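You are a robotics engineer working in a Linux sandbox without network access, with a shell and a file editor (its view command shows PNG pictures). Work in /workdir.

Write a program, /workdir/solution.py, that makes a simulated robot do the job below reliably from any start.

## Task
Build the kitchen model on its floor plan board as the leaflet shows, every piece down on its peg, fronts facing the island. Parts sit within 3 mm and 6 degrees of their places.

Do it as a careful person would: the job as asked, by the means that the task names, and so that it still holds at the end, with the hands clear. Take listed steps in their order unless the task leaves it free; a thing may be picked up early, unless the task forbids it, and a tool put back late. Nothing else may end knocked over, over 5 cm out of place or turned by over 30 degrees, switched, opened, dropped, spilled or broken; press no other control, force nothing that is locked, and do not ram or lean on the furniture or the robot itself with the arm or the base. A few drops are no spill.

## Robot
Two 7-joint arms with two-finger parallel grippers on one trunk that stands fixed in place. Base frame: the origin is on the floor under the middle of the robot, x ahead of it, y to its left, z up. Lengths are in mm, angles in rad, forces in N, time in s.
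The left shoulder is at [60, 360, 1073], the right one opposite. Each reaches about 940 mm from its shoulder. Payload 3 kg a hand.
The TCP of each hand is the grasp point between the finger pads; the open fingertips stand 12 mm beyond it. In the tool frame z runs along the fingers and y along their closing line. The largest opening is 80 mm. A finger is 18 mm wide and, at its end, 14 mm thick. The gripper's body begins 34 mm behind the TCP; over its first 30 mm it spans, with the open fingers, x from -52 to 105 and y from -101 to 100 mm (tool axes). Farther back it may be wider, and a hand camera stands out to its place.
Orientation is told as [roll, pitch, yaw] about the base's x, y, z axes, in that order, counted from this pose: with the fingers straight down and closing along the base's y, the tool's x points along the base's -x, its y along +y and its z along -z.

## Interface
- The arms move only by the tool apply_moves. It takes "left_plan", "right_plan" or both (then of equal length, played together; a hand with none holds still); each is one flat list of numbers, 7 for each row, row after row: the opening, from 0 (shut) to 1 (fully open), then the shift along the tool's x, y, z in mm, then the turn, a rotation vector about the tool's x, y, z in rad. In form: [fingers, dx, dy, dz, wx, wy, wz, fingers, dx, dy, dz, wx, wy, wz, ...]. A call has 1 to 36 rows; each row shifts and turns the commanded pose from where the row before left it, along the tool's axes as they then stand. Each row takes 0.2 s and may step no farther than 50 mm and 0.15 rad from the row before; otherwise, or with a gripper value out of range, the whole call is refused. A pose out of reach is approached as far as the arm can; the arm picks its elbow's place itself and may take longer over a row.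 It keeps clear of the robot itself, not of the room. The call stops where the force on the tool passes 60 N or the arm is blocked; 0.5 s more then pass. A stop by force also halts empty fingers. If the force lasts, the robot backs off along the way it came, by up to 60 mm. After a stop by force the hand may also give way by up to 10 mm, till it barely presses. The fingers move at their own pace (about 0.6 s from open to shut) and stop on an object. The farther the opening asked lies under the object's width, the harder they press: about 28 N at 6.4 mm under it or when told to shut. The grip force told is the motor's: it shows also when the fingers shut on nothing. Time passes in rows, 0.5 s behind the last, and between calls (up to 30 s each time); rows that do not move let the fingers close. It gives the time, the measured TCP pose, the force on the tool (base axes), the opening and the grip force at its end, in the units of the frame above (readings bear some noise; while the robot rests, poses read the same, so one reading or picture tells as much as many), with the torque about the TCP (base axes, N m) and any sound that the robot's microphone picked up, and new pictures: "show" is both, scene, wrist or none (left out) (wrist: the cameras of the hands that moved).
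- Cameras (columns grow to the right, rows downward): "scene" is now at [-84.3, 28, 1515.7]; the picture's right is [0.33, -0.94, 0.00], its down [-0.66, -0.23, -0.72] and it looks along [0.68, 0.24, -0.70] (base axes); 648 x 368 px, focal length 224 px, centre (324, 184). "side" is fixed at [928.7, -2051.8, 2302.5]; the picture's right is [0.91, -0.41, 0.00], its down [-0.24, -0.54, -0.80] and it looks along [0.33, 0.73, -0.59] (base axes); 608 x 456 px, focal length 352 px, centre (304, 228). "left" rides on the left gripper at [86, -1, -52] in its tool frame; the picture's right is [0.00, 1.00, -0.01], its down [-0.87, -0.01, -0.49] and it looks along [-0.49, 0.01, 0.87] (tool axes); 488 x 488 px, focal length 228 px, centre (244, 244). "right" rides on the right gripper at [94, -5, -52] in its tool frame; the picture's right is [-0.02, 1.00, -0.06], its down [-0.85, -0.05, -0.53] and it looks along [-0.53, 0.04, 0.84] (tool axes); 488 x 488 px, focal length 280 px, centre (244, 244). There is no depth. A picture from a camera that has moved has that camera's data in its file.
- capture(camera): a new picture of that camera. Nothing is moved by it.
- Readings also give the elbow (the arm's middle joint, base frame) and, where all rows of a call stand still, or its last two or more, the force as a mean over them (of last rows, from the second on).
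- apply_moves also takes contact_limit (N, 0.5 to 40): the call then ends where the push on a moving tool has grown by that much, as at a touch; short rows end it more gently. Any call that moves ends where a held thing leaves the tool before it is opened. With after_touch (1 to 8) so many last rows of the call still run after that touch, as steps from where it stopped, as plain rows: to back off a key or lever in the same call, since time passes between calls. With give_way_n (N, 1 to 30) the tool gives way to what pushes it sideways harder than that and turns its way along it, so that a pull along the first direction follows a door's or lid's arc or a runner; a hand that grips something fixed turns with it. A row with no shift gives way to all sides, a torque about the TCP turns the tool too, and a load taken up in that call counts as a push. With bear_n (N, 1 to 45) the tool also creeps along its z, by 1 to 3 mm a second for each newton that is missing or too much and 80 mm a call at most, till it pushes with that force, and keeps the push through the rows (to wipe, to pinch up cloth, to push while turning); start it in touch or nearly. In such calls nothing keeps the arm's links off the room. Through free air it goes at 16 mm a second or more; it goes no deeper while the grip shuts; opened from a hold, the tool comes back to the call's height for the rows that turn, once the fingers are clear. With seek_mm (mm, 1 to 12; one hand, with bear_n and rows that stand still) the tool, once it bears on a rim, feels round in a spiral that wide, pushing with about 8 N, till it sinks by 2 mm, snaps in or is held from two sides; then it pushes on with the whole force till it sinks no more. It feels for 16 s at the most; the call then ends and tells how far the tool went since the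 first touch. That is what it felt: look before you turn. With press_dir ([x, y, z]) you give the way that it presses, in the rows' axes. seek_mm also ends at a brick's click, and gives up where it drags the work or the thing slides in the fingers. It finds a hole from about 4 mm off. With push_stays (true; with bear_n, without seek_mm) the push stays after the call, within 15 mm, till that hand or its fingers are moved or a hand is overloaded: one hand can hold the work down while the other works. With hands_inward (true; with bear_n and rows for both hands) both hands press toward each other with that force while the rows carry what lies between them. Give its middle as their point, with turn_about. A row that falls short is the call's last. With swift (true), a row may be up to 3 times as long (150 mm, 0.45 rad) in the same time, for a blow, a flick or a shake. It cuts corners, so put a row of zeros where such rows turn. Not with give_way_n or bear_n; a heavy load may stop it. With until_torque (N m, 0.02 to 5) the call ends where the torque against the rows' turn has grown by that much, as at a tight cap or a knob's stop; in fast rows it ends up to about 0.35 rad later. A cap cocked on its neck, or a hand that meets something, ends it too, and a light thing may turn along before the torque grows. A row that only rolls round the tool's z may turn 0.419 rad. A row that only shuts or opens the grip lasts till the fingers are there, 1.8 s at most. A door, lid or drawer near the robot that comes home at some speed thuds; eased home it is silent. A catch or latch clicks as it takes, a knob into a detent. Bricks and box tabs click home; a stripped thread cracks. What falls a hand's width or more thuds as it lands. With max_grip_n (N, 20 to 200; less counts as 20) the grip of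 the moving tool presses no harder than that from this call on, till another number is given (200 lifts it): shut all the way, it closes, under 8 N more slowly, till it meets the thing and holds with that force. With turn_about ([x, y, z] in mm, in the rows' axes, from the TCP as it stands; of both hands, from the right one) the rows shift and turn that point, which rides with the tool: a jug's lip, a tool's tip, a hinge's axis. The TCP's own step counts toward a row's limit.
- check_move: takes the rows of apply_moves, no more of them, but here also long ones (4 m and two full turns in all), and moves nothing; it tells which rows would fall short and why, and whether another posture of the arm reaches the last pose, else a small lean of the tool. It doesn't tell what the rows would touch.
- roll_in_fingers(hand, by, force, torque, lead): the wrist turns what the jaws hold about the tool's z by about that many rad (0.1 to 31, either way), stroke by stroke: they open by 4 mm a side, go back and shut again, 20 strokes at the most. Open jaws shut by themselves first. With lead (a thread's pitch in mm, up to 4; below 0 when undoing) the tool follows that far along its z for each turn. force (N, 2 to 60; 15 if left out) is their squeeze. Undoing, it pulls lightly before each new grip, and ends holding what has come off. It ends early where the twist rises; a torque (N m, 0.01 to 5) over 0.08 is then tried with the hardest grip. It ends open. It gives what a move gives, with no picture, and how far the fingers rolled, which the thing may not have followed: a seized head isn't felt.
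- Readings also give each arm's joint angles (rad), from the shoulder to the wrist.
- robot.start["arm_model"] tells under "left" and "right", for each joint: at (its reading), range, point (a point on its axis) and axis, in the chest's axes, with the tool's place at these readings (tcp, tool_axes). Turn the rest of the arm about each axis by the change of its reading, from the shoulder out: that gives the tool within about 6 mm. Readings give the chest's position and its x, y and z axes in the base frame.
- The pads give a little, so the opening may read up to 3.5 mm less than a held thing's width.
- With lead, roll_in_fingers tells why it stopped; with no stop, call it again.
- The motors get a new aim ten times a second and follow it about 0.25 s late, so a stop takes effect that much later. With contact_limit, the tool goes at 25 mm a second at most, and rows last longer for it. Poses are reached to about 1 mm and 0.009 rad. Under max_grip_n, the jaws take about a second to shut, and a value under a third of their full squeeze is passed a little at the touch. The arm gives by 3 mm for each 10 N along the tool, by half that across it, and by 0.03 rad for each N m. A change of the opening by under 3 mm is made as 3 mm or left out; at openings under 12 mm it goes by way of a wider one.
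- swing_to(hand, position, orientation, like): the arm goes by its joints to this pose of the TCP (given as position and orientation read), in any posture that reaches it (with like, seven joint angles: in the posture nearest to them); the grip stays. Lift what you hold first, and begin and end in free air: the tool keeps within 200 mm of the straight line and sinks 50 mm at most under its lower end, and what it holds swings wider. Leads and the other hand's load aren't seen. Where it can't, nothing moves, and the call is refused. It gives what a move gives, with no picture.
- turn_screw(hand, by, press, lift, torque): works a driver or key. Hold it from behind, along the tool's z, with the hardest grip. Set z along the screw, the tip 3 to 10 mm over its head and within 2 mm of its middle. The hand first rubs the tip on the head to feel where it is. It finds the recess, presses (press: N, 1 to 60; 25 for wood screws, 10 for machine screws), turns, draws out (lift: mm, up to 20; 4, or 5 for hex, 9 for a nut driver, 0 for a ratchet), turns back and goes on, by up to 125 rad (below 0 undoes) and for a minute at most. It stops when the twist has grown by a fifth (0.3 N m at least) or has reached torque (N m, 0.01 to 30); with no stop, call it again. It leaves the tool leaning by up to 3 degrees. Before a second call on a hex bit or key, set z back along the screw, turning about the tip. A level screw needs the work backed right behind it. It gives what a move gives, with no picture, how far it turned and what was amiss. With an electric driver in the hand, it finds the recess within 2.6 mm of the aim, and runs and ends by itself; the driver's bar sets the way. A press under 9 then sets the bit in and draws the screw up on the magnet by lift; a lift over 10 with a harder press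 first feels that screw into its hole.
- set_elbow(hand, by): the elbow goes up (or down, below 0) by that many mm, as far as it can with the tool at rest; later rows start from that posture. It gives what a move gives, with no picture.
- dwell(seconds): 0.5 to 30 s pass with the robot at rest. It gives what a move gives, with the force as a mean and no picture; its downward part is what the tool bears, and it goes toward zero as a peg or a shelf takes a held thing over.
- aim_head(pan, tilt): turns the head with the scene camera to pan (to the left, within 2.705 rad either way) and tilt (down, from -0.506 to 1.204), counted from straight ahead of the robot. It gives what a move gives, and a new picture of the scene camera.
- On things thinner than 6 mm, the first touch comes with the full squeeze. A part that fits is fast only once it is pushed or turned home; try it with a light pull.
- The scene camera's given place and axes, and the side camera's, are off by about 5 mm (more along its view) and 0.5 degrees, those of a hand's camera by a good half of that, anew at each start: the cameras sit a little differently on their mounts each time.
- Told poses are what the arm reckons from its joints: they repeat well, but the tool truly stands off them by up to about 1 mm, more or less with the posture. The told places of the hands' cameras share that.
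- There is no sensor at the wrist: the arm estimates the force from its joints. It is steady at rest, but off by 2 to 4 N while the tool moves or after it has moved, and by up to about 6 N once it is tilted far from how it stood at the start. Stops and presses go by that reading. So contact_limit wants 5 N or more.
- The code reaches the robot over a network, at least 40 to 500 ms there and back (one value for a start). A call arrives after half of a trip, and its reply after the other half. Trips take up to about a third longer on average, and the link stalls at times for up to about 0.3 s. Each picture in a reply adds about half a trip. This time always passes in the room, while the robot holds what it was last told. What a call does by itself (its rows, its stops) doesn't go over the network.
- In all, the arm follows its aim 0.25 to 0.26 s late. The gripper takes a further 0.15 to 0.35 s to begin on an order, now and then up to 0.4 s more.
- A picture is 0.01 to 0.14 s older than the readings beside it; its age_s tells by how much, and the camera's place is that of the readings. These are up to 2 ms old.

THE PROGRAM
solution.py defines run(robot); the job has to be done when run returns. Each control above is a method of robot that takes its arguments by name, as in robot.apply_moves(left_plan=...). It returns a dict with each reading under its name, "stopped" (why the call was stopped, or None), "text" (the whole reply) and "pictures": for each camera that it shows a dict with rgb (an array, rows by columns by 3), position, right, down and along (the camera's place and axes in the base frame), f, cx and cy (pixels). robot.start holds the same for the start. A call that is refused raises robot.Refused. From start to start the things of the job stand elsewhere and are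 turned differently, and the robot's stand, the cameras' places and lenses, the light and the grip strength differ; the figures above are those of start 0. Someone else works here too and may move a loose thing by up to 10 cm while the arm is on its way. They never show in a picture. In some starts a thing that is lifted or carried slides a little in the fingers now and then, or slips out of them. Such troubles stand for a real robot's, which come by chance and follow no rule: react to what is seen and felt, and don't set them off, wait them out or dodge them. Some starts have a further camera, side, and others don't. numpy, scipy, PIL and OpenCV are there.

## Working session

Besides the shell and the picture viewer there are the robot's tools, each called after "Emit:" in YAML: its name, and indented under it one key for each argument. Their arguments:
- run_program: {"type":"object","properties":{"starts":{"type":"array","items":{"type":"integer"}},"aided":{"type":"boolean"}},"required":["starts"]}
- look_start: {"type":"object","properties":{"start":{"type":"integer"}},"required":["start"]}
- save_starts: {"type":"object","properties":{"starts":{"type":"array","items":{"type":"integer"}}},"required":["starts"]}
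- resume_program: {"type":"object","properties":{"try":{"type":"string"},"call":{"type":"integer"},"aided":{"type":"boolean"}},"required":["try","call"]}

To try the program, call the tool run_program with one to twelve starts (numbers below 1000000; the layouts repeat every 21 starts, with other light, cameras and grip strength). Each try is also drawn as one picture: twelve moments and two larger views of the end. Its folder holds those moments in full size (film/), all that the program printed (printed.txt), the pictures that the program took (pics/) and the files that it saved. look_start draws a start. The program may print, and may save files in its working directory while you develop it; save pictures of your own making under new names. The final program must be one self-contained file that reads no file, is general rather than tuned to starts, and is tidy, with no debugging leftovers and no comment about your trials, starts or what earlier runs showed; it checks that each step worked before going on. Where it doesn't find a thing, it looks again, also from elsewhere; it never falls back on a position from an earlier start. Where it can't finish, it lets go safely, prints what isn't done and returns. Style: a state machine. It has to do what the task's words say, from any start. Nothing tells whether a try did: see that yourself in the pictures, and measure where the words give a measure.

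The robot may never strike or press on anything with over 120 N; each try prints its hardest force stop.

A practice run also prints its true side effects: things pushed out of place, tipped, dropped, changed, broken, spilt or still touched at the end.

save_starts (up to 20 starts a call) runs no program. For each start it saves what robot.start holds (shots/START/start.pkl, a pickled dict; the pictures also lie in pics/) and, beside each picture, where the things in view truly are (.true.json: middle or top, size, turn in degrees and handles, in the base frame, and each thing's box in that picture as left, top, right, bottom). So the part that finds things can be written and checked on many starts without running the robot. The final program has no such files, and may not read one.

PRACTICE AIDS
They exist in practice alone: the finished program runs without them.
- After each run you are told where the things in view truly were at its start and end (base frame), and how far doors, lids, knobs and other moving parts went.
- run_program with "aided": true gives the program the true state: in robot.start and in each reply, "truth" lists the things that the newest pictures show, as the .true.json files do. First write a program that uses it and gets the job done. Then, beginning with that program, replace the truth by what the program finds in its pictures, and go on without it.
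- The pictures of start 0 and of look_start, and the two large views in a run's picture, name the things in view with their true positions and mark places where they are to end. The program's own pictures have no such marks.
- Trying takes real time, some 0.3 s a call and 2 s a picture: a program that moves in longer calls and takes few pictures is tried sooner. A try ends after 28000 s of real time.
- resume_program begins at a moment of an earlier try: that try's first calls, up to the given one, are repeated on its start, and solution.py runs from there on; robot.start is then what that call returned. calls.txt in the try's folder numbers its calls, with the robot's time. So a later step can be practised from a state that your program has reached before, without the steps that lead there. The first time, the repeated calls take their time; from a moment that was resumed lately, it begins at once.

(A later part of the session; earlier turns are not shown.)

```bash
cd /workdir/dev && cat src/35_hunt.py
```

```text
CUBE_TURNS = Rotation.create_group("O").as_matrix()


def best_shots(shots, shape, T, blockers, count=6):
    """A few shots that show the shape from close by and from different sides."""
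    points = apply(T, shape.middle + 0.4 * CORNER_SIGNS * shape.size)
    shares = np.array([shot.sees(points, blockers, 6).mean() for shot in shots])
    rays = np.array([shot.eye - points.mean(0) for shot in shots]).reshape(-1, 3)
    worth, chosen = np.sqrt(shares) / np.maximum(np.linalg.norm(rays, axis=1), 200), []
    while len(chosen) < count and worth.max(initial=0) > bool(chosen) / 900:
        i = worth.argmax()
        chosen.append(shots[i])
        worth *= np.clip(np.linalg.norm(unit(rays) - unit(rays[i]), axis=1) / 0.6, 0, 1) ** 0.5
    return chosen


def upright(T):
    return T[2, 2] > 0.99


def settle(shots, name, shape, guess, blockers):
    """The fits near a guess, tried also turned by quarters, the best first: merit and pose."""
    middle, fits = apply(guess, shape.middle), []
    shots = best_shots(shots, shape, guess, blockers, 7)
    sides = np.sort(shape.size[np.argsort(np.abs(guess[2, :3]))[:2]])
    alike = turns_alike(name) if abs(guess[2, 2]) > 0.99 else 1
    propped = name == "wall" and guess[2, 1] > 0.9
    spread = [4, 4, 3 * propped, 0.08 * propped, 0.08 * propped, 0.15 * (alike < 3)]
    for yaw in np.arange(0, 6.2 / alike, np.pi / 2 if sides[1] < 1.3 * sides[0] else np.pi)[:1 if propped else 4]:
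        T = fit_pose(shots, shape, nudged(guess, np.array([0, 0, 0, 0, 0, yaw]), middle), blockers, spread, (4, 2.5, 1.5))
        fits.append((merit_of(shots, shape, T, blockers), T))
    return sorted(fits, key=lambda fit: -fit[0])


def refit(shots, name, shape, T, blockers):
    """The fit near a pose: at its height and lean, unless the shots clearly show others. Gives merit and pose."""
    yaw = 0.1 * (turns_alike(name) < 3 or not upright(T))
    level = fit_pose(shots, shape, T, blockers, [3, 3, 0, 0, 0, yaw], (5, 3, 1.5))
    merit = merit_of(shots, shape, level, blockers, True)
    leans = [np.zeros(3), *(0.2 * QUARTERS @ rot_z(-yaw_of(T)))][:1 if merit > 0.6 else 5]
    guesses = [nudged(level, np.array([0, 0, 2 * lean.any(), *lean]), apply(level, shape.middle)) for lean in leans]
    leaning = max((fit_pose(shots, shape, guess, blockers, [4, 4, 5, 0.15, 0.15, yaw], (8, 6, 4, 2.5, 1.5))
                   for guess in guesses), key=lambda fit: merit_of(shots, shape, fit, blockers))
    other = merit_of(shots, shape, leaning, blockers, True)
    log("  refit", name, len(shots), merit, other, six(inv(level) @ leaning))  #DEV
    return (other, leaning) if other > max(merit + 0.15, 0.4) else (merit, level)


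def key_tones(shape):
    return ("dark", "stone") if shape.key[1] == "dark" else (shape.key[1],)


class Gauge:
    """Tells roughly, for many poses near a point at once, how well a shot shows a shape there."""

    def __init__(self, shot, shape, point, blockers):
        self.shot, pixels = shot, np.mgrid[:shot.rgb.shape[1], :shot.rgb.shape[0]].T
        self.free = shot.free_of(blockers[(blockers.centres - point) @ unit(shot.eye - point) > 10])
        dy, dx = np.gradient(np.log(cv2.GaussianBlur(np.float32(shot.rgb), (0, 0), 0.8) + 20), axis=(0, 1))
        edges = np.sum((dx + 1j * dy) ** 2, 2) / (np.sum(dx * dx + dy * dy, 2) + 0.08 ** 2)
        self.edges = cv2.GaussianBlur(np.float32(np.dstack([edges.real, edges.imag])), (0, 0), 1.5)
        self.rims = shape.samples[np.linspace(0, len(shape.samples) - 1, 70).astype(int)]
        spots = np.linspace(0, len(shape.skin) - 1, 40).astype(int)
        self.skin, self.tones = shape.skin[spots], shape.skin_tones[spots]
        self.patches = {tone: shot.likeness(tone, pixels) * (1 - (tone == "dark") * shot.likeness("wood", pixels))
                        for tone in set(self.tones)}

    def sums(self, poses):
        """For each pose: how much of the outline and of the faces is borne out, and how much of them is in view."""
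        turns, origins = poses[:, :3, :3].transpose(0, 2, 1), poses[:, None, :3, 3]
        eyes = np.einsum("pij,pj->pi", turns, self.shot.eye - origins[:, 0])
        rim, ahead, spots = (self.shot.project(points @ turns + origins)
                             for points in (self.rims[:, 0], self.rims[:, 0] + self.rims[:, 1], self.skin[:, 0]))
        first, second, shown = (eyes @ rows[:, i].T > np.sum(rows[:, 0] * rows[:, i], 1)
                                for rows, i in ((self.rims, 2), (self.rims, 3), (self.skin, 1)))
        edges = -(sample(self.edges, rim) @ [1, 1j] * (unit(ahead - rim) @ [1, -1j]) ** 2).real
        tones = sum(sample(patch, spots) * (self.tones == tone) for tone, patch in self.patches.items())
        outline, shown = (first != second) * sample(self.free, rim), shown * sample(self.free, spots)
        return np.array([[np.sum(edges * outline, 1), np.sum(tones * shown, 1)], [outline.sum(1), shown.sum(1)]])


def rough_poses(shots, shape, point, blockers, tries=5000, kept=48):
    """The poses near a point, any way up, that suit the shots best. The better of many tries are shaken into place."""
    chance, pivot = np.random.default_rng(0), pose(shape.key[0].centres[0])
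    gauges = [Gauge(shot, shape, point, blockers) for shot in shots]
    poses = np.tile(pose(point), (tries, 1, 1))
    poses[:, :3, :3] = Rotation.random(tries, chance).as_matrix()
    poses[:, :3, 3] += chance.normal(0, 0.11 * shape.size.max(), (tries, 3))
    for step in (0.3, 0.3, 0.2, 0.2, 0.1, 0.1, 0):
        scores, amounts = sum(gauge.sums(poses @ inv(pivot)) for gauge in gauges)
        scores = np.sum(scores / (amounts + 10), 0)
        best = np.argsort(-scores)[:kept] if len(poses) == tries else scores.reshape(kept, -1).argmax(1) + 24 * np.arange(kept)
        poses = np.repeat(poses[best[np.argsort(-scores[best])]], 24, 0)
        jolts = chance.normal(0, step, (len(poses), 6)) * np.resize(np.linspace(0, 1, 24), len(poses))[:, None]
        poses[:, :3, :3] = Rotation.from_rotvec(jolts[:, :3]).as_matrix() @ poses[:, :3, :3]
        poses[:, :3, 3] += 18 * jolts[:, 3:]
    return poses[::24] @ inv(pivot)


def tumbled(shots, shape, point, blockers):
    """The best fit of a shape that lies near a point, any way up: merit and pose."""
    shots = best_shots(shots, shape, pose(point - shape.key[0].centres[0]), blockers, 7)
    if len(shots) < 3:
        return 0.0, pose(point)

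    def best_of(guesses):
        fits = [fit_pose(shots, shape, guess, blockers, [4, 4, 4, 0.2, 0.2, 0.2], (5, 3, 2, 1.5)) for guess in guesses]
        return max(((merit_of(shots, shape, fit, blockers), fit) for fit in fits), key=lambda fit: fit[0])

    T, sides = best_of(rough_poses(shots, shape, point, blockers)[:8])[1], shape.key[0].extents()[0]
    pivot = pose(shape.middle if np.linalg.norm(shape.middle - shape.key[0].centres) < 4 else shape.key[0].centres[0])
    return best_of(T @ pivot @ pose(R=R) @ inv(pivot) for R in CUBE_TURNS if np.all(np.abs(R) @ sides < 1.35 * sides))


def sag_of(shape, held, down):
    """How far a held piece can slide that way (in the tool frame) and still be between the pads."""
    return np.clip(8 - np.min(apply(held, shape.hull) @ down), 0, 30)


def fit_slide(shot, shape, held, blockers, pick):
    """The pose of a held piece in the tool frame if the shot clearly shows that it has slid, else None.

    It slides downwards, as the hand stands now or as it has stood since the pick.
    """
    ends = unit(-np.array([shot.tool[2, :3], pick[2, :3]]) * [1, 0, 1])
    downs = unit(np.linspace(*ends, 1 + round(2 * np.linalg.norm(ends[1] - ends[0]))))
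    aside = np.interp(shape.size.max(), (20, 35), (0.8, 3))

    def fitted(shift, turn, spread, reaches):
        guess = shot.tool @ pose(R=rot([0, turn, 0])) @ shifted(held, shift)
        return fit_pose([shot], shape, guess, blockers, spread, reaches, shot.tool)

    def likelihood(fit):
        change = inv(shot.tool) @ fit @ inv(held)
        drop = max(0, *downs @ change[:3, 3])
        return (merit_of([shot], shape, fit, blockers) - (np.sum(change[:3, 3] ** 2) - drop ** 2) / (8 * aside) ** 2
                - min(drop, 8) / 250 - (apart(change, np.eye(4))[1] / 1.5) ** 2)

    starts = [(np.zeros(3), turn) for turn in (0, -0.15, 0.15, -0.3, 0.3)]
    starts += [(drop * down, turn) for down in downs for drop in np.arange(5, sag_of(shape, held, down), 6)
               for turn in (0, -0.2, 0.2)]
    kept = fitted(*starts[0], [0.3, 0.3, 0.3, 0.002, 0.004, 0.002], (3, 2, 1.5))
    slid = max([kept] + [fitted(*start, [aside, 0.3, 3, 0.002, aside / 30, 0.002], (12, 8, 5, 3, 1.5)) for start in starts],
               key=likelihood)
    before, after = (merit_of([shot], shape, fit, blockers, True) for fit in (kept, slid))
    now = pinched(inv(shot.tool) @ slid @ inv(held)) @ held
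    moved = np.linalg.norm(apply(now, shape.hull) - apply(held, shape.hull), axis=1).max()
    log("held", before, six(inv(shot.tool) @ kept @ inv(held)), after, six(now @ inv(held)), moved)  #DEV
    fit_slide.last = before, after, moved, now  #DEV
    return now if moved > 1.8 and after > max(before + 0.1, 0.45) else None


class Search:
    """Looks for pieces in a set of shots, wherever these show nothing that is known already."""

    STEP, MARGIN = 2.5, 60

    def __init__(self, shots, scene, fallen):
        self.shots, self.scene, self.fallen = shots, scene, fallen
        half = np.array(TABLE_SIZE) / 2 + 10
        self.grid = np.float32(apply(scene.table, level_grid(-half, half, self.STEP, 0)) * [1, 1, 0])
        self.free = [shot.free_of(scene.screens() + scene.boxes("board")[1:]) for shot in shots]
        self.soft = [cv2.GaussianBlur(shot.rgb, (0, 0), 1.0) for shot in shots]
        self._layers = {}

    def layer(self, tone, height):
        """For each place at that height, how much the shots show that tone there, or which way their edges run.

        The map has an empty margin round the grid.
        """
        key = tone, 3 * round(height / 3)
        if key not in self._layers:
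            points, total, weights = self.grid + key[1] * UP, 0.0, 0.03
            for shot, free, soft in zip(self.shots, self.free, self.soft):
                pixels = shot.project(points)
                weight = sample(free, pixels) * np.minimum(1, 300 / np.linalg.norm(points - shot.eye, axis=2)) ** 3
                if tone == "edge":
                    dy, dx = np.gradient(np.log(np.float32(sample(soft, pixels)) + 20), axis=(0, 1))
                    values = np.sum((dx + 1j * dy) ** 2, 2) / (np.sum(dx * dx + dy * dy, 2) + 0.045 ** 2)
                else:
                    values = shot.likeness(tone, pixels)
                total, weights = total + weight * values, weights + weight
            self._layers[key] = np.pad(total / weights, self.MARGIN).astype(np.complex64 if tone == "edge" else np.float32)
        return self._layers[key]

    def filled(self, shape, T):
        """For each place, how well the key part of a shape that rests like T could have its middle there."""
        box, tone = shape.key[0].at(T), shape.key[1]
        if box.top() < shape.boxes.at(T).top() - 10 and tone == "dark":
            return ndimage.gaussian_filter(self.layer("plain", box.top()), 6)
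        shares = (0.85 if "plain" in shape.tones else -0.55, 0.85)
        low, high = (np.minimum(1, sum(self.layer(tone, box.centres[0, 2] + share * box.extents()[0, 2])
                                       for tone in key_tones(shape))) for share in shares)
        if tone == "wood":      # the wall may hide all of its rest but one end
            rim = self.MARGIN + 16
            return ndimage.maximum_filter(np.pad(ndimage.gaussian_filter(np.sqrt(low * high), 1.5)[rim:-rim, rim:-rim], rim), 41)
        blur = 0.45 * box.extents()[0, :2].min() / self.STEP
        return ndimage.gaussian_filter(np.sqrt(low * high), blur, mode="constant")

    def guesses(self, name, R, floor, count):
        """Rough poses of a piece that rests at that height with orientation R, bar a turn, each with a score."""
        shape = self.scene.kit[name]
        T = shape.resting(R, floor * UP)
        T = shifted(T, -shape.key[0].at(T).centres[0] * [1, 1, 0])
        filled = self.filled(shape, T)[self.MARGIN:-self.MARGIN, self.MARGIN:-self.MARGIN]
        rows, columns = np.nonzero(filled > 0.35)
        places = self.grid[rows, columns] + shape.key[0].at(T).centres
        free = self.scene.pieces("rest").distances(places) > 0.3 * shape.size.min()
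        free &= (self.scene.floor_at(places) < floor + 2) & (self.scene.floor_at(places, 25) > floor - 11)
        rows, columns = rows[free], columns[free]
        rims = shape.samples[np.abs(shape.samples[:, 1] @ R[2]) < 0.4]
        rims = rims[~shape.cores.hide(shape.middle + 1e5 * R[2], rims[:, 0])]
        rims = rims[::max(1, len(rims) // 48)]
        points, tangents = apply(T, rims[:, 0]), rims[:, 1] @ R.T @ [1, 1j, 0]
        weights = np.where((rims[:, 2:4] @ R[2]).max(1) > 0.9, 1.0, 0.6)
        layers = [self.layer("edge", z).ravel() for z in points[:, 2]]
        patches = shape.skin[:, 1] @ R[2] > 0.9
        patches &= ~np.isin(shape.skin_tones, (shape.key[1], "plain", "stone"))
        spots = apply(T, shape.skin[patches, 0])
        tones = [self.layer(tone, z).ravel() for tone, z in zip(shape.skin_tones[patches], spots[:, 2])]
        stride = self.grid.shape[1] + 2 * self.MARGIN
        cells = (rows + self.MARGIN) * stride + columns + self.MARGIN
        alike = max(turns_alike(name), 2 * (name in CABINETS)) if abs(R[2, 2]) > 0.99 else 1
        yaws = np.arange(0, 6.27 / alike, min(0.26, 8 / np.linalg.norm(np.abs(R[:2]) @ shape.size)))
        scores = np.zeros((len(yaws), len(cells)), np.float32)
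        for score, turn in zip(scores, np.exp(1j * yaws)):
            offsets = np.round(points @ [1, 1j, 0] * turn / self.STEP)
            for layer, offset, way in zip(layers, offsets, np.complex64(weights * np.conj(tangents * turn) ** 2)):
                score -= (layer[cells + int(offset.imag * stride + offset.real)] * way).real
            for layer, offset in zip(tones, np.round(spots @ [1, 1j, 0] * turn / self.STEP)):
                score += 0.4 * weights.sum() / len(spots) * layer[cells + int(offset.imag * stride + offset.real)]
        best = (0.1 + scores.max(0) / weights.sum()) * np.minimum(filled[rows, columns], 0.6 if len(spots) else 0.8)
        for _ in range(min(count, len(cells))):
            i = best.argmax()
            if best[i] > 0.05:
                turn = self.scene.table[:3, :3] @ rot_z(yaws[scores[:, i].argmax()])
                yield best[i], pose(self.grid[rows[i], columns[i]], turn) @ T
            best[np.hypot(rows - rows[i], columns - columns[i]) * self.STEP < max(22, 0.4 * np.median(shape.size))] = 0

    def candidates(self, name, ways, count):
        """The best fits of a piece that rests in one of these ways (orientation, height): merit and pose."""
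        guesses = sorted((g for way in ways for g in self.guesses(name, *way, count)), key=lambda g: -g[0])
        poses = [T for score, T in guesses[:count + len(ways)] if score > 0.45 * guesses[0][0]]
        shape, screens = self.scene.kit[name], self.scene.screens()
        fits = [settle(self.shots, name, shape, T, screens)[0] for T in poses]
        head_for_foot = pose(shape.size[2] * UP, rot([0, np.pi, 0]))
        return fits + [settle(self.shots, name, shape, T @ head_for_foot, screens)[0]
                       for merit, T in fits if name == "wall" and face_down(T) and merit > 0.5]

    def lumps(self, shape, count):
        """Points round which the shots show the tones of the shape's key part, at any height."""
        heights, radius = self.scene.floor + np.arange(3, 90, 6), np.median(shape.key[0].extents())
        volume = np.array([np.minimum(1, sum(self.layer(tone, z) for tone in key_tones(shape))) ** 4 for z in heights])
        volume = volume[:, self.MARGIN:-self.MARGIN, self.MARGIN:-self.MARGIN]
        volume = ndimage.gaussian_filter(volume, 0.5 * radius / np.array([6, self.STEP, self.STEP]), mode="constant")
        points, least = self.grid + np.float32(heights[:, None, None, None] * UP), 0.3 * volume.max()
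        for _ in range(count):
            i = np.unravel_index(volume.argmax(), volume.shape)
            log("  lump", points[i], volume[i])  #DEV
            if volume[i] > least:
                yield points[i]
            volume[np.linalg.norm(points - points[i], axis=3) < 2 * radius] = 0

    def plausible(self, name, merit, T):
        """A fit has to be on the table and clear of known pieces, and one of a fallen piece the more striking."""
        cores = self.scene.kit[name].cores.at(T)
        overhang = self.scene.top(200).distances(cores.corners().reshape(-1, 3)).max()
        return (merit > (0.17 if upright(T) or name == "wall" else 0.3)
                and overhang < (55 if name == "wall" or merit > 0.55 else 12)
                and cores.bottom() > self.scene.floor - 4 and cores.gap(self.scene.pieces(*PIECES[-5:])) > -5)

    def ways_to_rest(self, name):
        """Orientations and heights at which to look for a piece."""
        floor = self.scene.floor
        ways = [(np.eye(3), floor)]
        if self.fallen:
            ways = list(itertools.product(standing_turns(name), (floor, floor + (BOARD_TOP + 2) * self.scene.scale)))
        if name == "wall":
            ways += [(np.eye(3), floor + 9.5)] + [(rot([np.radians(roll), 0, 0]), floor) for roll in (78, 88, 98)]
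        return ways

    def fits(self, name, count):
        """The plausible fits of a piece: merit and pose. A fallen one may lean on anything."""
        shape, fits = self.scene.kit[name], self.candidates(name, self.ways_to_rest(name), count)
        if self.fallen and name in ORDER:
            leaning = [tumbled(self.shots, shape, point, self.scene.screens()) for point in self.lumps(shape, count)]
            fits += [(0.82 * merit, T) for merit, T in leaning if merit > 0.4]
        return [fit for fit in fits if self.plausible(name, *fit)]

    def find(self, names):
        """Shares the places that fit out among pieces that look alike; gives merit and pose by name."""
        found = [(merit, i, T) for i, name in enumerate(names) for merit, T in self.fits(name, len(names) + 1)]
        sites, best = [], {}
        for merit, i, T in sorted(found, key=lambda fit: -fit[0]):
            boxes = self.scene.boxes(names[i], T)
            j = next((j for j, site in enumerate(sites) if site.gap(boxes) < -3), len(sites))
            sites += [boxes] * (j == len(sites))
            best.setdefault((i, j), (merit, T))
        merits = np.zeros((len(names), len(sites)))
        for (i, j), (merit, _) in best.items():
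            merits[i, j] = merit
        log(names, merits.round(2).tolist())  #DEV
        return {names[i]: best[i, j] for i, j in zip(*linear_sum_assignment(-merits)) if (i, j) in best}
```

```bash
cd /workdir/dev && cat src/60_scene.py src/62_lookout.py
```

```text
# ---------------------------------------------------------------- what is where

class Scene:
    """The table, the board and the pieces, as last seen."""

    def __init__(self, table, board, scale):
        self.table, self.poses, self.seated = table, {}, []
        self.rest_place = None      # where the wall's rest stood before the wall was drawn off it
        self.measure(board, scale)

    def measure(self, board, scale):
        """Takes the table's height and the kit's size from the board."""
        self.poses["board"], self.scale, self.kit, self.floor = board, scale, kit_at(scale), board[2, 3]
        self.table = shifted(self.table, (self.floor - self.table[2, 3]) * UP)
        self.leaflet = self.table @ shifted(LEAFLET_PLACE, (-20, 55, 0))

    @property
    def board(self):
        return self.poses["board"]

    def loose(self):
        return [name for name in ORDER if name in self.poses and name not in self.seated]

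    def next_piece(self):
        return next((name for name in ORDER if name not in self.seated), None)

    def unseat(self, name):
        """Takes a piece, and what it carries, off the list of the seated ones."""
        self.seated = [other for other in self.seated if other != name]
        for other in self.riders(name):
            self.unseat(other)

    def forget(self, name):
        self.unseat(name)
        self.poses.pop(name, None)

    def riders(self, name):
        return [other for other in self.seated if CARRIERS.get(other, "board") == name]

    def update(self, name, T):
        """Gives a thing a new pose; what is seated on it goes along."""
        for other in self.riders(name):
            self.update(other, T @ inv(self.poses[name]) @ self.poses[other])
        self.poses[name] = T

    def sits(self, name, T, play):
        """Whether a piece at that pose, give or take that level play, is down on its peg."""
        offset, turns = inv(self.seat(name)) @ T, turns_alike(name)
        return (np.hypot(*offset[:2, 3]) < play and abs(offset[2, 3]) < 3 and offset[2, 2] > np.cos(0.1)
                and (turns > 2 or abs(wrap(yaw_of(offset) * turns)) < play / 28 * turns))

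    def seat(self, name):
        """Where a piece belongs, going by the thing that carries it."""
        if name == "rest":
            return self.rest_place
        base = CARRIERS[name] if CARRIERS.get(name) in self.seated else "board"
        own = inv(SEATS.get(base, np.eye(4))) @ SEATS[name]
        return self.poses[base] @ pose(own[:3, 3] * self.scale, own[:3, :3])

    def boxes(self, name, T=None):
        return self.kit[name].boxes.at(self.poses[name] if T is None else T)

    def middle(self, name):
        return apply(self.poses[name], self.kit[name].middle)

    def pieces(self, *without):
        return Boxes.union(self.boxes(name) for name in self.poses if name not in ("board", *without))

    def screens(self, *without):
        """What can hide a piece from a camera."""
        return self.pieces(*without) + LEAFLET.at(self.leaflet)

    def things(self, *without):
        """All that stands on or around the table."""
        return ROOM.at(self.table) + LEAFLET.grown(6).at(self.leaflet) + self.boxes("board") + self.pieces(*without)

    def to_backstop(self, boxes):
        """How far the boxes are from the room's wall."""
        return BACKSTOP - boxes.at(inv(self.table)).corners()[..., 1].max()

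    def berth(self, point, ahead, slope=SLOPE):
        """The pose of the wall on its face at that point, with its sides along the room's wall."""
        along = self.table[:3, 0] * np.sign(self.table[:3, 0] @ ahead)
        return self.kit["wall"].resting(lying(along, slope), point * [1, 1, 0] + self.floor * UP)

    def top(self, height=0.0):
        """The table top, with a layer of that height on it."""
        x, y = np.array(TABLE_SIZE) / 2
        return Boxes.spanning((-x, x, -y, y, -40, height)).at(self.table)

    def headroom(self):
        """What an empty hand keeps clear of until it has looked: all that a piece could fill."""
        return self.top((TALL + 8) * self.scale)

    def rise_to_clear(self, boxes):
        """How far the boxes have to rise to be well above all pieces."""
        return self.headroom().top() + 15 - boxes.bottom()

    def floor_at(self, points, margin=0.0):
        """The height of the table or the board, taken wider by a margin, under the points."""
        inside = np.abs(apply(inv(self.board), points)[..., :2]) < self.kit["board"].size[:2] / 2 + margin
        return self.floor + inside.all(-1) * BOARD_TOP * self.scale


# ---------------------------------------------------------------- looking

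class Lookout:
    """Takes pictures with the hands' cameras and keeps the scene up to date by them."""

    def __init__(self, scene, arms):
        self.scene, self.arms = scene, arms
        self.chance = np.random.default_rng(0)
        self.doubts = set()     # things that a picture didn't show where they should be
        self.confirmed = {}     # how often each thing was doubted and then found unmoved

    def park(self, arm):
        """Takes an arm home, if need be by way of a place farther out, where its shoulder turns back."""
        body, obstacles = arm.body(arm.opening), self.scene.things() + self.scene.top()
        home = Journey(arm.home, body, obstacles)
        if apart(arm.aim, arm.home)[0] < 5:
            return
        with contextlib.suppress(NoWay):
            return arm.travel(home)
        for z, x, y, share in itertools.product((1180, 1040), (450, 580, 700), (190, 340, 60), (1, 0)):
            via = Journey(pose((x, arm.side * y, z), between(arm.aim, arm.home, share)[:3, :3]), body, obstacles)
            joints = arm.rehearse(arm.joints, arm.aim, via) if arm.clearances(via.goal[None], body, obstacles) > 20 else None
            if joints is not None and arm.rehearse(joints, via.goal, home) is not None:
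                with contextlib.suppress(NoWay):
                    arm.travel(via)
                    return arm.travel(home)
        raise NoWay(f"the {arm.hand} arm has no clear way home")

    def make_way_for(self, arm):
        self.park(self.arms[arm is self.arms[0]])

    def shoot(self, arm):
        shot = arm.shoot().balance(self.scene.table, self.scene.screens() + self.scene.boxes("board")[:1])
        record(self.scene, shot)  #DEV
        return shot

    def check(self, shot, *without):
        """What the shot should show, and doesn't, falls under doubt."""
        scene = self.scene
        for name in set(scene.poses) - set(without):
            shape, T, screens = scene.kit[name], scene.poses[name], scene.screens(name)
            if np.linalg.norm(shot.eye - T[:3, 3]) < 350 and share_in_view(shot, shape, T, screens) > 0.45:
                share, due = agreement([shot], shape, T, screens, slack_of(shot, scene.middle(name)), True)
                tones = ramp(skin_likeness([shot], shape, T, screens), 0.1, 0.5)
                weight = 0.85 if shape.key[1] in ("blue", "red") else 0.45
                presence = (share * due + 3) / (due + 4) * (1 - weight + weight * tones)
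                if presence < 0.6: log("  presence", name, presence, due, share_in_view(shot, shape, T, screens))  #DEV
                if presence < (0.17 if name in scene.seated else 0.36) - 0.1 * self.confirmed.get(name, 0):
                    log("doubt", name, presence)  #DEV
                    self.doubts.add(name)

    def fit_base(self, name, shot):
        """Fits the board and the thing that has the piece's peg anew, by a shot from above that peg."""
        scene = self.scene
        for base in filter(None, ("board", CARRIERS.get(name))):
            T = fit_pose([shot], scene.kit[base], scene.poses[base], scene.screens(base), [1, 1, 0, 0, 0, 0.01],
                         (6, 4, 2.5, 1.5), pose(scene.seat(name)[:3, 3]))
            log("base", base, six(inv(scene.seat(name)) @ T @ inv(scene.poses[base]) @ scene.seat(name)), agreement([shot], scene.kit[base], T, scene.screens(base)))  #DEV
            share, due = agreement([shot], scene.kit[base], T, scene.screens(base), 1.5)
            if share > 0.4 and due > (60 if base == "board" else 15):
                scene.update(base, T)

    def look(self, points, ways, count, near, arms=None):
        """Takes up to that many shots that show the points, each from about its way and that near."""
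        room, screens, shots = self.scene.things() + self.scene.headroom(), self.scene.screens(), []
        views = [(arm, tool) for arm in arms or self.arms for tool in arm.viewpoints(self.chance, points, ways, near, room)]
        worth = np.zeros((len(views) + 1, len(points)))
        for row, (arm, tool) in zip(worth, views):
            shot = arm.preview(tool)
            rays = shot.eye - points
            row[:] = (np.minimum(1, near / np.linalg.norm(rays, axis=1)) ** 3 * ramp(np.sum(unit(rays) * ways, 1), 0.6, 0.9)
                      * (1 - apart(arm.aim, tool)[0] / 5000 - apart(arm.aim, tool)[1] / 40))
            row[row > 0.05] *= shot.sees(points[row > 0.05], screens, 25)
        seen = np.full(len(points), 0.05)
        for _ in range(3):
            chosen = best_cover(worth, seen, count - len(shots))
            for arm in sorted(self.arms, key=lambda arm: arm.aim[2, 3]):
                todo = [i for i in chosen if views[i][0] is arm]
                while todo:
                    i = min(todo, key=lambda i: len(arm.sweep(arm.aim, views[i][1])))
                    todo.remove(i)
                    if self.visit(*views[i]):
                        shots.append(self.shoot(arm))
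                        seen = np.maximum(seen, worth[i])
                    worth[i] = 0
        log("look", len(views), len(shots), seen.mean())  #DEV
        return shots

    def visit(self, arm, tool):
        try:
            self.make_way_for(arm)
            arm.opening = FULL_GAP
            arm.travel(Journey(tool, arm.body(FULL_GAP), self.scene.things() + self.scene.headroom()))
        except NoWay as trouble:
            log("visit", trouble, six(tool))  #DEV
            return False
        return True

    def look_at_board(self, arm):
        """Shots of the board from all round, to calibrate that hand's camera by."""
        corners = apply(self.scene.board, lifted(rectangle(170, 130), BOARD_TOP + 8))
        ways = unit(lifted(circle(0.9, sides=6), 1))
        return self.look(np.repeat(corners, len(ways), 0), np.tile(ways, (4, 1)), 6, 280, [arm])

    def look_over(self, places=None, radius=140.0):
        """Shots of the table, or only of its parts round some places, from all sides."""
        scene, half = self.scene, np.array(TABLE_SIZE) / 2
        cells = apply(scene.table, level_grid(15 - half, half, 57, 0)).reshape(-1, 3)
        cells = cells[np.any(apply(inv(scene.leaflet), cells)[:, :2] * [-1, 1] > -50, 1)]
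        if places is not None:
            distances = np.linalg.norm(cells[:, None, :2] - np.array(places)[:, :2], axis=2).min(1)
            cells = cells[distances < radius + distances.min()]
        points = np.repeat(np.concatenate([cells + 25 * UP, cells + 95 * UP]), 4, 0)
        ways = np.tile(unit(QUARTERS @ rot_z(np.pi / 4) + 1.2 * UP), (2 * len(cells), 1))
        return self.look(points, ways, 4 + len(cells) // 8, 300)

    def look_around(self, names, count):
        """Close shots of the pieces' sides."""
        scene, points, ways = self.scene, [], []
        for name in names:
            R, size = scene.poses[name][:3, :3], scene.kit[name].size
            for axis, side in itertools.product(np.argsort(np.abs(R[2]))[:2], (-1, 1)):
                points.append(scene.middle(name) + side * R[:, axis] * (size[axis] / 2 + 3))
                ways.append(unit(side * R[:, axis] + UP))
        return self.look(np.array(points), np.array(ways), count, 210)

    def certain(self, name, shots):
        """Whether the shots show a piece well enough to tell which one it is and where its front is."""
        scene = self.scene
        shape, T, screens = scene.kit[name], scene.poses[name], scene.screens(name)
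        best = best_shots(shots, shape, T, screens)
        merit, views = merit_of(best, shape, T, screens), sum(share_in_view(shot, shape, T, screens) for shot in best)
        likeness, in_view = front_likeness(shots, shape, T, screens)
        log("  certain?", name, six(T), merit, likeness, in_view)  #DEV
        if merit < (0.55 if name == "wall" else 0.35) or views < 1.5:
            return False
        if shape.marks is None or likeness * np.sqrt(in_view) > 0.38:
            return True
        others = [fit for _, fit in settle(shots, name, shape, T, screens) if apart(fit, T)[1] > 0.5]
        return in_view < 0.3 and shape.size[2] > 2 * shape.size[1] and all(
            front_missing(shots, shape, fit, screens) for fit in others)

    def review_board(self, shots):
        """Fits the board, with all that is seated, anew; looks for it afresh if the shots don't show it there."""
        scene, screens = self.scene, self.scene.screens(*self.scene.seated)
        model = scene.kit["board"].bearing((scene.kit[name], inv(scene.board) @ scene.poses[name]) for name in scene.seated)

        def fitted(guess):
            T = fit_pose(shots, model, guess, screens, [10, 10, 0, 0, 0, 0.05], (8, 6, 4, 2.5, 1.5))
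            return *agreement(shots, model, T, screens, 2.0, True), T

        share, expected, T = fitted(scene.board)
        if expected > 200 and share < 0.55:
            share, expected, T = max((fitted(guess_board(shot, scene.floor)[1]) for shot in shots), key=lambda fit: fit[0])
        log("  review board", share, expected, six(inv(scene.board) @ T))  #DEV
        self.confirm("board", apart(scene.board, T)[0] < 2)
        if expected > 200 and share >= 0.55:
            scene.update("board", T)

    def confirm(self, name, unmoved):
        self.confirmed[name] = unmoved * (self.confirmed.get(name, 0) + (name in self.doubts))

    def review(self, places, shots):
        """Fits the things near the places anew; pieces that the shots don't show there are forgotten."""
        scene = self.scene
        self.review_board(shots)
        near = [name for name in PIECES if name in scene.poses
                and any(np.linalg.norm((scene.middle(name) - place)[:2]) < 130 for place in places)]
        for name in near:
            shape, before, screens = scene.kit[name], scene.poses[name], scene.screens(name)
            merit, T = refit(best_shots(shots, shape, before, screens), name, shape, before, screens)
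            log("  review", name, merit, six(inv(before) @ T), name in scene.seated and six(inv(scene.seat(name)) @ T))  #DEV
            if front_missing(shots, shape, T, screens) and merit > 0.3:
                log("front missing", name, front_likeness(shots, shape, T, screens))  #DEV
                scene.forget(name)
            elif merit > (0.3 if name in ("wall", "rest") else 0.4):
                scene.poses[name] = T
                if name in scene.seated and not scene.sits(name, T, 4.5):
                    scene.unseat(name)
            elif name not in scene.seated or agreement(shots, shape, before, screens, lenient=True)[1] > 50:
                scene.forget(name)
            self.confirm(name, name in scene.poses and apart(before, T)[0] < 2)

    def find(self, shots, fallen):
        """Looks in the shots for the pieces that the scene lacks; gives the names of those that are found."""
        scene, found = self.scene, []
        search = Search(shots, scene, fallen)
        for family in FAMILIES:
            names = [name for name in family if name not in scene.poses]
            for name, (_, T) in search.find(names).items():
                scene.poses[name] = T
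                found.append(name)
        for name in found:
            shape, screens = scene.kit[name], scene.screens(name)
            T = settle(shots, name, shape, scene.poses[name], screens)[0][1]
            scene.poses[name] = refit(best_shots(shots, shape, T, screens), name, shape, T, screens)[1]
        return found


def best_cover(worth, seen, count):
    """Picks up to that many rows of worth, each time the one that adds most to what is seen."""
    chosen = []
    for _ in range(count):
        gains = np.maximum(worth - seen, 0).sum(1)
        if gains.max() > 0.1:
            chosen.append(gains.argmax())
            seen = np.maximum(seen, worth[chosen[-1]])
    return chosen
```

```bash
cd /workdir/dev && cat src/70_job.py
```

```text
# ---------------------------------------------------------------- the job

OVERVIEWS = (   # rounds of places to look for the board from, for each arm: x, y, heading and lean
    (((380, 330, 0, 0.15), (520, 330, -0.7, 0)), ((380, -100, 0, 0.15), (560, -120, 0.7, 0))),
    (((600, 250, 0, -0.3), (420, 300, -1.4, 0)), ((600, -100, 0, -0.3), (420, -150, 1.4, 0))))
OVERVIEW_HEIGHT = 1140.0
CALIBRATION_REACHES = (7, 6, 5, 5, 5, 4, 4, 3, 3, 2, 1.5, 1.5)
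SLIDE_FORCES = (7, 11, 15)
MOST_TROUBLES, MOST_MOVES, MOST_PRESSES, MOST_INSPECTIONS = 10, 80, 9, 3


class Job:
    """The state machine. Each state is the method of its name, which gives the next state."""

    def __init__(self, robot):
        self.robot = robot
        self.arms = [Arm(robot, hand) for hand in HANDS]
        self.scene = self.lookout = self.planner = None
        self.move = None
        self.held = None        # the pose of the held piece in the tool frame
        self.leads = []         # places near which something has to be looked for
        self.unproven = set()   # pieces whose fronts haven't been seen
        self.shifted = set()    # pieces that have been set down elsewhere, so that they can be seen anew
        self.troubles = collections.Counter()
        self.moves = self.slides = self.second_looks = self.inspections = 0
        self.approved = False

    def run(self):
        state = State.OVERVIEW
        while state:
            log(f"== {state.name} t={max(a.reply['t'] for a in self.arms)}")  #DEV
            if max(a.reply['t'] for a in self.arms) > CAP: state = State.FINISH  #DEV
            try:
                state = getattr(self, state.name.lower())()
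            except Exception as trouble:
                if not isinstance(trouble, Trouble): import traceback; log("CRASH", traceback.format_exc())  #DEV
                state = self.after(trouble, state)

    def after(self, trouble, state):
        """The state to go on with after a trouble."""
        print(f"{state.name.lower()}: {trouble}")
        log("TROUBLE", state.name, trouble)  #DEV
        step = self.scene and self.scene.next_piece()
        self.troubles[step] += 1
        if state is State.FINISH:
            return None
        return State.RECOVER if self.planner and self.troubles[step] < MOST_TROUBLES else State.FINISH

    def overview(self):
        shots = []
        for arm in self.arms:
            raised = shifted(arm.aim, (OVERVIEW_HEIGHT - arm.aim[2, 3]) * UP)
            arm.move([raised, pose((380, arm.side * 330, OVERVIEW_HEIGHT), FINGERS_DOWN)], opening=FULL_GAP)
        for places in OVERVIEWS:
            for arm, views in zip(self.arms, places):
                for x, y, heading, lean in views:
                    view = pose((x, y, OVERVIEW_HEIGHT), rot_z(heading) @ rot([0, lean, 0]) @ FINGERS_DOWN)
                    arm.follow(arm.sweep(arm.aim, view, 45))
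                    shots.append(arm.shoot())
                    record(None, shots[-1])  #DEV
            merit, board, scale = find_board(shots)
            log("overview", merit, six(board), scale)  #DEV
            if merit > 0.3:
                self.scene = Scene(find_table(shots, board), board, scale)
                self.lookout = Lookout(self.scene, self.arms)
                return State.CALIBRATE
        raise Trouble("the floor plan board isn't to be seen")

    def calibrate(self):
        scene, shots = self.scene, []
        for _ in range(2):
            shots += [shot for arm in self.arms[::-1] for shot in self.lookout.look_at_board(arm)]
            board, scale = fit_board(shots, scene.board, scene.scale, (8, 6, 4))
            if agreement(shots, BOARD.scaled(scale), board, slack=3)[0] < 0.4:
                _, board, scale = find_board(shots)
            board, scale = fit_board(shots, board, scale, CALIBRATION_REACHES, [arm.mount for arm in self.arms])
            log("calibrated", agreement(shots, BOARD.scaled(scale), board), six(board), scale, [a.mount for a in self.arms])  #DEV
            if agreement(shots, BOARD.scaled(scale), board, slack=2)[0] > 0.55:
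                scene.measure(board, scale)
                self.planner = Planner(scene, self.arms)
                return State.SEARCH
        raise Trouble("the close pictures don't show the board")

    def search(self):
        scene, lookout = self.scene, self.lookout
        places = self.leads + [scene.middle(name) for name in lookout.doubts if name in scene.poses]
        shots = lookout.look_over(places or None) or lookout.look_over()
        if not places:
            scene.leaflet = find_leaflet(shots, scene.table)
        lookout.review(places, shots)
        self.leads, lookout.doubts, fallen = [], set(), bool(places)
        for rounds_left in (3, 2, 1, 0):
            found = lookout.find(shots, fallen)
            unsure = [name for name in found if name in ORDER and not lookout.certain(name, shots)]
            missing = [name for name in ORDER if name not in scene.poses]
            log("found", found, "unsure", unsure, "missing", missing)  #DEV
            if not (rounds_left and unsure + missing):
                break
            shots += lookout.look_around(unsure, 2 + len(unsure)) if unsure else []
            shots += lookout.look_over() if missing else []
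            fallen |= bool(missing) and rounds_left < 3
            for family in FAMILIES:
                for name in set(family) & set(found) if set(family) & set(unsure + missing) else ():
                    scene.forget(name)
        for name in ORDER:
            if name in found and name not in unsure and scene.sits(name, scene.poses[name], 2.8):
                scene.seated.append(name)
        self.unproven -= set(found)
        self.unproven |= {name for name in found if name in unsure or not upright(scene.poses[name])}
        compare(scene, found)  #DEV
        return State.CHOOSE

    def choose(self):
        name = self.scene.next_piece()
        if self.lookout.doubts or self.leads:
            return State.SEARCH
        if self.moves >= MOST_MOVES:
            return State.FINISH
        self.move = None
        if name is None:
            self.move = self.planner.put_back() if self.troubles[None] < 2 else None
            self.moves += 1
            return State.REACH if self.move else State.INSPECT
        if name not in self.scene.poses:
            self.troubles[name] += 3
            raise Trouble(f"the {name} isn't to be seen")
        self.move = self.planner.next_move(name in self.unproven and name not in self.shifted)
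        if not self.move:
            self.leads.append(self.scene.middle(name))
            raise Trouble(f"no hand can get the {name} to its peg")
        self.moves += 1
        return State.REACH

    def reach(self):
        arm = self.move.arm
        self.lookout.make_way_for(arm)
        arm.opening = self.move.opening
        arm.travel(self.planner.way_in(self.move))
        self.sight()
        return State.SEARCH if self.lookout.doubts else self.move.action

    def sight(self, shifts=((0, 0, 0),)):
        """Looks at the piece to be taken, which may be off by one of the shifts, and corrects the move by what is seen."""
        scene, move, name = self.scene, self.move, self.move.name
        shot, before = self.lookout.shoot(move.arm), scene.poses[name]
        shape, screens = scene.kit[name], scene.screens(name)
        spread = [2, 2, 0, 0, 0, 0.05 * (turns_alike(name) < 3 or not upright(before))]
        fits = [fit_pose([shot], shape, shifted(before, shift), screens, spread, (8, 5, 3, 1.5)) for shift in shifts]
        scene.poses[name] = max(fits, key=lambda fit: merit_of([shot], shape, fit, screens))
        change = scene.poses[name] @ inv(before)
        move.stroke = [(change @ tool, gap) for tool, gap in move.stroke]
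        self.lookout.check(shot)
        log("sight", name, six(inv(before) @ scene.poses[name]), "tool", six(inv(move.entry) @ move.arm.tool)); compare(scene, [name])  #DEV

    def go_down(self, height):
        """Brings the hand to that height above the move's entry, and sees that the piece is still there."""
        scene, move, arm, name = self.scene, self.move, self.move.arm, self.move.name
        body = arm.body(move.opening)
        depth = scene.boxes(name).top() - body.at(move.entry).bottom()
        close = arm.within_reach(shifted(move.entry, (depth + 10) * UP))
        arm.travel(Journey(close, body, scene.things() + scene.top(), move.tools), 10, contact_limit=15)
        arm.move([shifted(move.entry, height * UP)], 5, contact_limit=8)
        self.sight()
        if name in self.lookout.doubts:
            raise Trouble(f"the {name} isn't at the fingers")
        arm.home_in(shifted(move.entry, height * UP), np.zeros(3), 1.0)

    def touch_down(self):
        """Lowers the fingers till they bear."""
        move, arm = self.move, self.move.arm
        arm.follow([shifted(arm.aim, (move.entry[2, 3] - arm.tool[2, 3] - 5) * UP)], 2, rest=0, contact_limit=5)
        log("stroke touch", bool(arm.stopped), (arm.tool - move.entry)[:3, 3], arm.force); self.lookout.shoot(arm)  #DEV

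    def slide(self):
        scene, move, arm = self.scene, self.move, self.move.arm
        self.go_down(scene.boxes("wall").top() + 4 - arm.body(move.opening).at(move.entry).bottom())
        self.touch_down()
        if not self.slides:
            scene.rest_place = scene.poses.get("rest")
        self.planner.setbacks.append((arm.hand, move.tool, 1.5))
        arm.wipe(shifted(arm.aim, -1.5 * UP) @ inv(move.entry) @ move.tools, SLIDE_FORCES[self.slides % len(SLIDE_FORCES)])
        self.slides += 1
        log("stroke wiped", six(inv(move.tool) @ arm.tool), arm.force, "want", apply(move.way[-1], self.scene.kit["wall"].middle), np.degrees(yaw_of(move.way[-1]))); self.lookout.shoot(arm)  #DEV
        arm.move([shifted(arm.aim, 12 * UP)], 3)
        self.withdraw(arm)
        self.leads.append(move.tool[:3, 3])
        self.lose("wall")
        return State.SEARCH

    def shove(self):
        scene, arm, way = self.scene, self.move.arm, self.scene.table[:3, 1]
        self.go_down(0)
        ahead = (self.move.tool - arm.tool)[:3, 3] @ way
        arm.move([shifted(arm.aim, max(ahead - 30, 0) * way)], 5, rest=0, contact_limit=15)
        if arm.follow([shifted(arm.aim, 42 * way)], 2, rest=0, contact_limit=9):
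            raise Trouble("the wall hasn't met the room's wall")
        log("stroke push", (arm.tool - self.move.tool)[:3, 3] @ way + 14, arm.force); self.lookout.shoot(arm)  #DEV
        finger, middle = np.sign(arm.tool[2, 1]), scene.middle("wall")
        ahead = (apply(arm.tool, (0, -finger * FULL_GAP / 2, 12)) - middle) @ way + scene.kit["wall"].size[0] / 2
        scene.poses["wall"] = scene.berth(middle + ahead * way, scene.poses["wall"][:3, 2])
        self.move = self.planner.scoop(scene.poses["wall"], finger)[0]
        arm.move([shifted(arm.aim, -6 * way)], 3)
        return State.SCOOP

    def scoop(self):
        move, arm = self.move, self.move.arm
        self.sight(np.outer(range(-24, 25, 6), self.scene.table[:3, 0]))
        if "wall" in self.lookout.doubts:
            raise Trouble("the wall isn't at the fingers")
        arm.home_in(shifted(move.entry, SHOVE_HEIGHT * UP), np.zeros(3), 0.7)
        self.touch_down()
        arm.move([shifted(arm.aim, 0.4 * UP)])
        self.take()
        arm.move([shifted(arm.aim, -50 * self.scene.table[:3, 1])], 8)
        move.target = self.planner.refuge(move, self.held)
        return State.CARRY

    def grasp(self):
        self.go_down(0)
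        self.take()
        return State.CARRY

    def take(self):
        """Runs the move's stroke, shuts the fingers and lifts the piece."""
        move, arm, name = self.move, self.move.arm, self.move.name
        offset = arm.aim @ inv(move.entry)
        for gap, part in itertools.groupby(move.stroke[1:], key=lambda step: step[1]):
            tools = [offset @ tool for tool, _ in part]
            if not arm.follow(tools, 4, turn=0.05, opening=gap, contact_limit=25):
                if "left the tool" not in str(arm.stopped):
                    raise Trouble(f"the fingers don't get round the {name}")
                arm.move(tools[-1:], 4, turn=0.05, contact_limit=25)
            log("stroke", gap, True, arm.gap, arm.force); self.lookout.shoot(arm)  #DEV
        arm.move([], opening=0, rest=5)
        log("closed", arm.gap, move.width, arm.force)  #DEV
        if abs(arm.gap + 1 - move.width) > (3 if name in ORDER else 7):
            raise Trouble(f"the fingers haven't got the {name} squarely")
        self.held = pinched(inv(arm.tool) @ move.tool) @ inv(move.grip)
        self.second_looks = 0
        arm.move([self.planner.lift(move, self.held, arm.aim)], 8)

    def holding(self):
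        return self.held is not None and self.move.arm.gap > 2.5 and "left the tool" not in str(self.move.arm.stopped)

    def check_hold(self):
        if self.move.arm.gap < self.move.width - 6:
            self.move.width = self.move.arm.gap
            self.unproven.add(self.move.name)
            raise Trouble(f"the {self.move.name} has slipped " + ("in" if self.holding() else "out of") + " the fingers")

    def goal(self):
        return self.planner.goal(self.move, self.held)

    def carry(self):
        move = self.move
        inject(self)  #DEV
        move.arm.travel(self.planner.way_over(move, self.held, True), 30)
        self.take_aim(True)
        if move.target is not None:
            return State.SET_DOWN
        move.arm.travel(self.planner.way_over(move, self.held, False), 10, contact_limit=9)
        return State.SEAT if self.take_aim() else State.CARRY

    def take_aim(self, high=False):
        """Looks at the held piece and at its target. Tells whether to go on: a slide is measured from higher up."""
        scene, move, arm, name = self.scene, self.move, self.move.arm, self.move.name
        self.check_hold()
        scene.poses[name] = arm.tool @ self.held
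        shot = self.lookout.shoot(arm)
        slid = fit_slide(shot, scene.kit[name], self.held, scene.screens(name), move.tool)
        if slid is not None: log("slid", "HL"[not high], six(slid @ inv(self.held))[[0, 2, 4]].round(1))  #DEV
        if slid is not None and high:
            self.held = slid
            scene.poses[name] = arm.tool @ slid
        elif slid is not None and self.second_looks < 2:
            self.second_looks += 1
            return False
        if move.target is None:
            self.lookout.fit_base(name, shot)
        self.lookout.check(shot, name)
        compare(scene, [name, CARRIERS.get(name, "board")])  #DEV
        if self.lookout.doubts & {"board", CARRIERS.get(name)} and move.target is None:
            raise Trouble(f"the peg of the {name} isn't where it was")
        if move.target is None and not self.planner.has_room(move, self.goal()):
            raise Trouble(f"the {name} has slid too far in the fingers")
        return True

    def press(self, goal, limit):
        """Lowers the held piece till it bears; gives its height above the goal."""
        arm = self.move.arm
        arm.follow([shifted(arm.aim, (goal[2, 3] - arm.tool[2, 3] - 3 - limit / 3) * UP)], 2, rest=0, contact_limit=limit)
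        log("press", six(inv(goal) @ arm.tool), arm.force, arm.stopped)  #DEV
        self.check_hold()
        return arm.tool[2, 3] - goal[2, 3]

    def seat(self):
        arm, name, misses = self.move.arm, self.move.name, []
        peg = peg_height(name) * self.scene.scale
        for _ in range(MOST_PRESSES):
            goal, foot = self.goal(), self.held[:3, 3]
            hover = shifted(goal, next_offset(goal[:3, 1], misses) + (peg + 3) * UP)
            arm.move([arm.correction(hover)], 4, rest=0, contact_limit=9)
            arm.home_in(hover, foot, 0.6)
            tried = apply(arm.tool, foot) - apply(goal, foot)
            height = self.press(goal, 6)
            if 1.2 < height < peg + 1.5:
                height = self.press(goal, 16)
            log("tried", name, goal[:3, :3].T @ (tried * [1, 1, 0]), height)  #DEV
            if height < 2.8:
                return State.RELEASE
            misses.append((tried, height < peg - 1))
            arm.move([shifted(arm.aim, max(peg + 4 - height, 3) * UP)], 4)
            if height > peg + 2.5 and len(misses) > 1:
                break
            if not self.take_aim():
                return State.CARRY
        raise Trouble(f"the {name} doesn't go down on its peg")

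    def set_down(self):
        move, goal = self.move, self.goal()
        move.arm.follow([shifted(goal, (move.arm.aim - goal)[2, 3] * UP), shifted(goal, 6 * UP)], 6, rest=0, contact_limit=8)
        if self.press(goal, 6) > 3 and self.press(goal, 9) > self.planner.sag(move, self.held, goal) + 3:
            raise Trouble(f"something is under the {move.name}")
        return State.RELEASE

    def release(self):
        scene, move, arm, name = self.scene, self.move, self.move.arm, self.move.name
        goal = self.goal() @ self.held
        scene.poses[name] = shifted(goal, ((arm.tool @ self.held)[:3, 3] - goal[:3, 3]) * [1, 1, 0])
        self.let_go(self.planner.opening(name, arm, arm.tool, move.width))
        shot = self.lookout.shoot(arm)
        spread = [1, 1, 0, 0, 0, 0.03 * (turns_alike(name) < 3)]
        scene.poses[name] = fit_pose([shot], scene.kit[name], scene.poses[name], scene.screens(name), spread)
        self.lookout.confirmed.pop(name, None)
        self.lookout.check(shot)
        log("released", name, six(inv(goal) @ scene.poses[name])); compare(scene, [name])  #DEV
        if move.target is None:
            scene.poses[name] = scene.poses[name] @ inv(move.turn)
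            scene.seated.append(name)
            if not scene.sits(name, scene.poses[name], 2.8):
                self.lookout.doubts.add(name)
        elif name in self.unproven or move.settles:
            self.shifted.add(name)
            self.lose(name)
        self.withdraw(arm)
        return State.CHOOSE

    def let_go(self, opening):
        """Opens the fingers and lifts them off the piece."""
        arm, self.held = self.move.arm, None
        arm.follow([], opening=opening)
        top = self.scene.boxes(self.move.name).top()
        arm.move([shifted(arm.aim, max(10, top + 20 - arm.body(opening).at(arm.tool).bottom()) * UP)], 10)

    def withdraw(self, arm):
        """Lifts the hand above all that stands on the table."""
        rise = self.scene.rise_to_clear(arm.body(arm.opening).at(arm.tool))
        if rise > 0:
            arm.move([arm.within_reach(shifted(arm.aim, rise * UP))], 30, rest=0)

    def lose(self, name):
        """Forgets a piece, so that it is looked for where it was last."""
        self.leads.append(self.scene.middle(name))
        self.scene.forget(name)

    def recover(self):
        move, scene = self.move, self.scene
        if move and self.held is not None:
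            scene.poses[move.name] = move.arm.tool @ self.held
            if self.holding():
                self.planner.setbacks.append((move.arm.hand, self.goal(), 5.0))
                self.leads.append(move.arm.tool[:3, 3])
                move.arm.follow([shifted(move.arm.aim, 15 * UP)], 8)
                move.target = self.planner.refuge(move, self.held)
                return State.CARRY
            self.held = None
            self.lose(move.name)
        elif move and move.name in scene.poses:
            self.planner.setbacks.append((move.arm.hand, move.tool, 5.0))
            self.lose(move.name)
            move.arm.follow([], opening=max(move.opening, move.arm.opening))
        self.move = None
        for arm in self.arms:
            self.withdraw(arm)
        return State.SEARCH

    def inspect(self):
        scene = self.scene
        self.inspections += 1
        shots = self.lookout.look_around(ORDER, 7)
        self.lookout.review([scene.middle(name) for name in ORDER], shots)
        self.approved = scene.next_piece() is None
        compare(scene, ORDER)  #DEV
        if self.approved or self.inspections >= MOST_INSPECTIONS:
            return State.FINISH
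        self.leads += [scene.seat(name)[:3, 3] for name in ORDER if name not in scene.poses]
        return State.CHOOSE

    def finish(self):
        undone = [name for name in ORDER if not self.scene or name not in self.scene.seated]
        print("Not on their pegs: " + ", ".join(undone) if undone else
              "The model is built." if self.approved else "The model is built, but not looked over.")
        if self.holding():
            arm = self.move.arm
            drop = self.planner.load(self.move, self.held).at(arm.tool).bottom() - self.scene.floor + 3
            arm.follow([shifted(arm.aim, -drop * UP)], 3, contact_limit=6)
            self.scene.poses[self.move.name] = arm.tool @ self.held
            self.let_go(self.move.width + FINGER_PLAY)
        for arm in self.arms if self.lookout else ():
            self.withdraw(arm)
        for arm in self.arms if self.lookout else ():
            self.lookout.park(arm)


def pinched(offset):
    """What is left of a piece's offset in the tool frame once the pads have squared it."""
    return pose(offset[:3, 3] * [1, 0, 1], rot(rotvec(offset[:3, :3]) * [0, 1, 0]))


def next_offset(closing, misses):
    """The level offset at which the peg most likely is; it is surest along the closing line.

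    Each miss is an offset, and whether the piece sank as far as the peg's chamfer there.
    """
    grid = level_grid((-5, -5), (5.1, 5.1), 0.25, 0)
    along = grid @ unit(closing * [1, 1, 0])
    odds = np.exp(-0.5 * (np.sum(grid ** 2, 2) / 2.0 ** 2 + along ** 2 / 1.8 ** 2))
    for miss, chamfer in misses:
        distance = np.linalg.norm(grid[..., :2] - miss[:2], axis=2)
        odds *= ramp(distance, 0.8, 1.9) * (1 - 0.8 * ramp(distance, 2.4, 3.2) * chamfer)
    return grid.reshape(-1, 3)[ndimage.gaussian_filter(odds, 2.5).argmax()]


def run(robot):
    robot = spy(robot)  #DEV
    Job(robot).run()
    report()  #DEV
```

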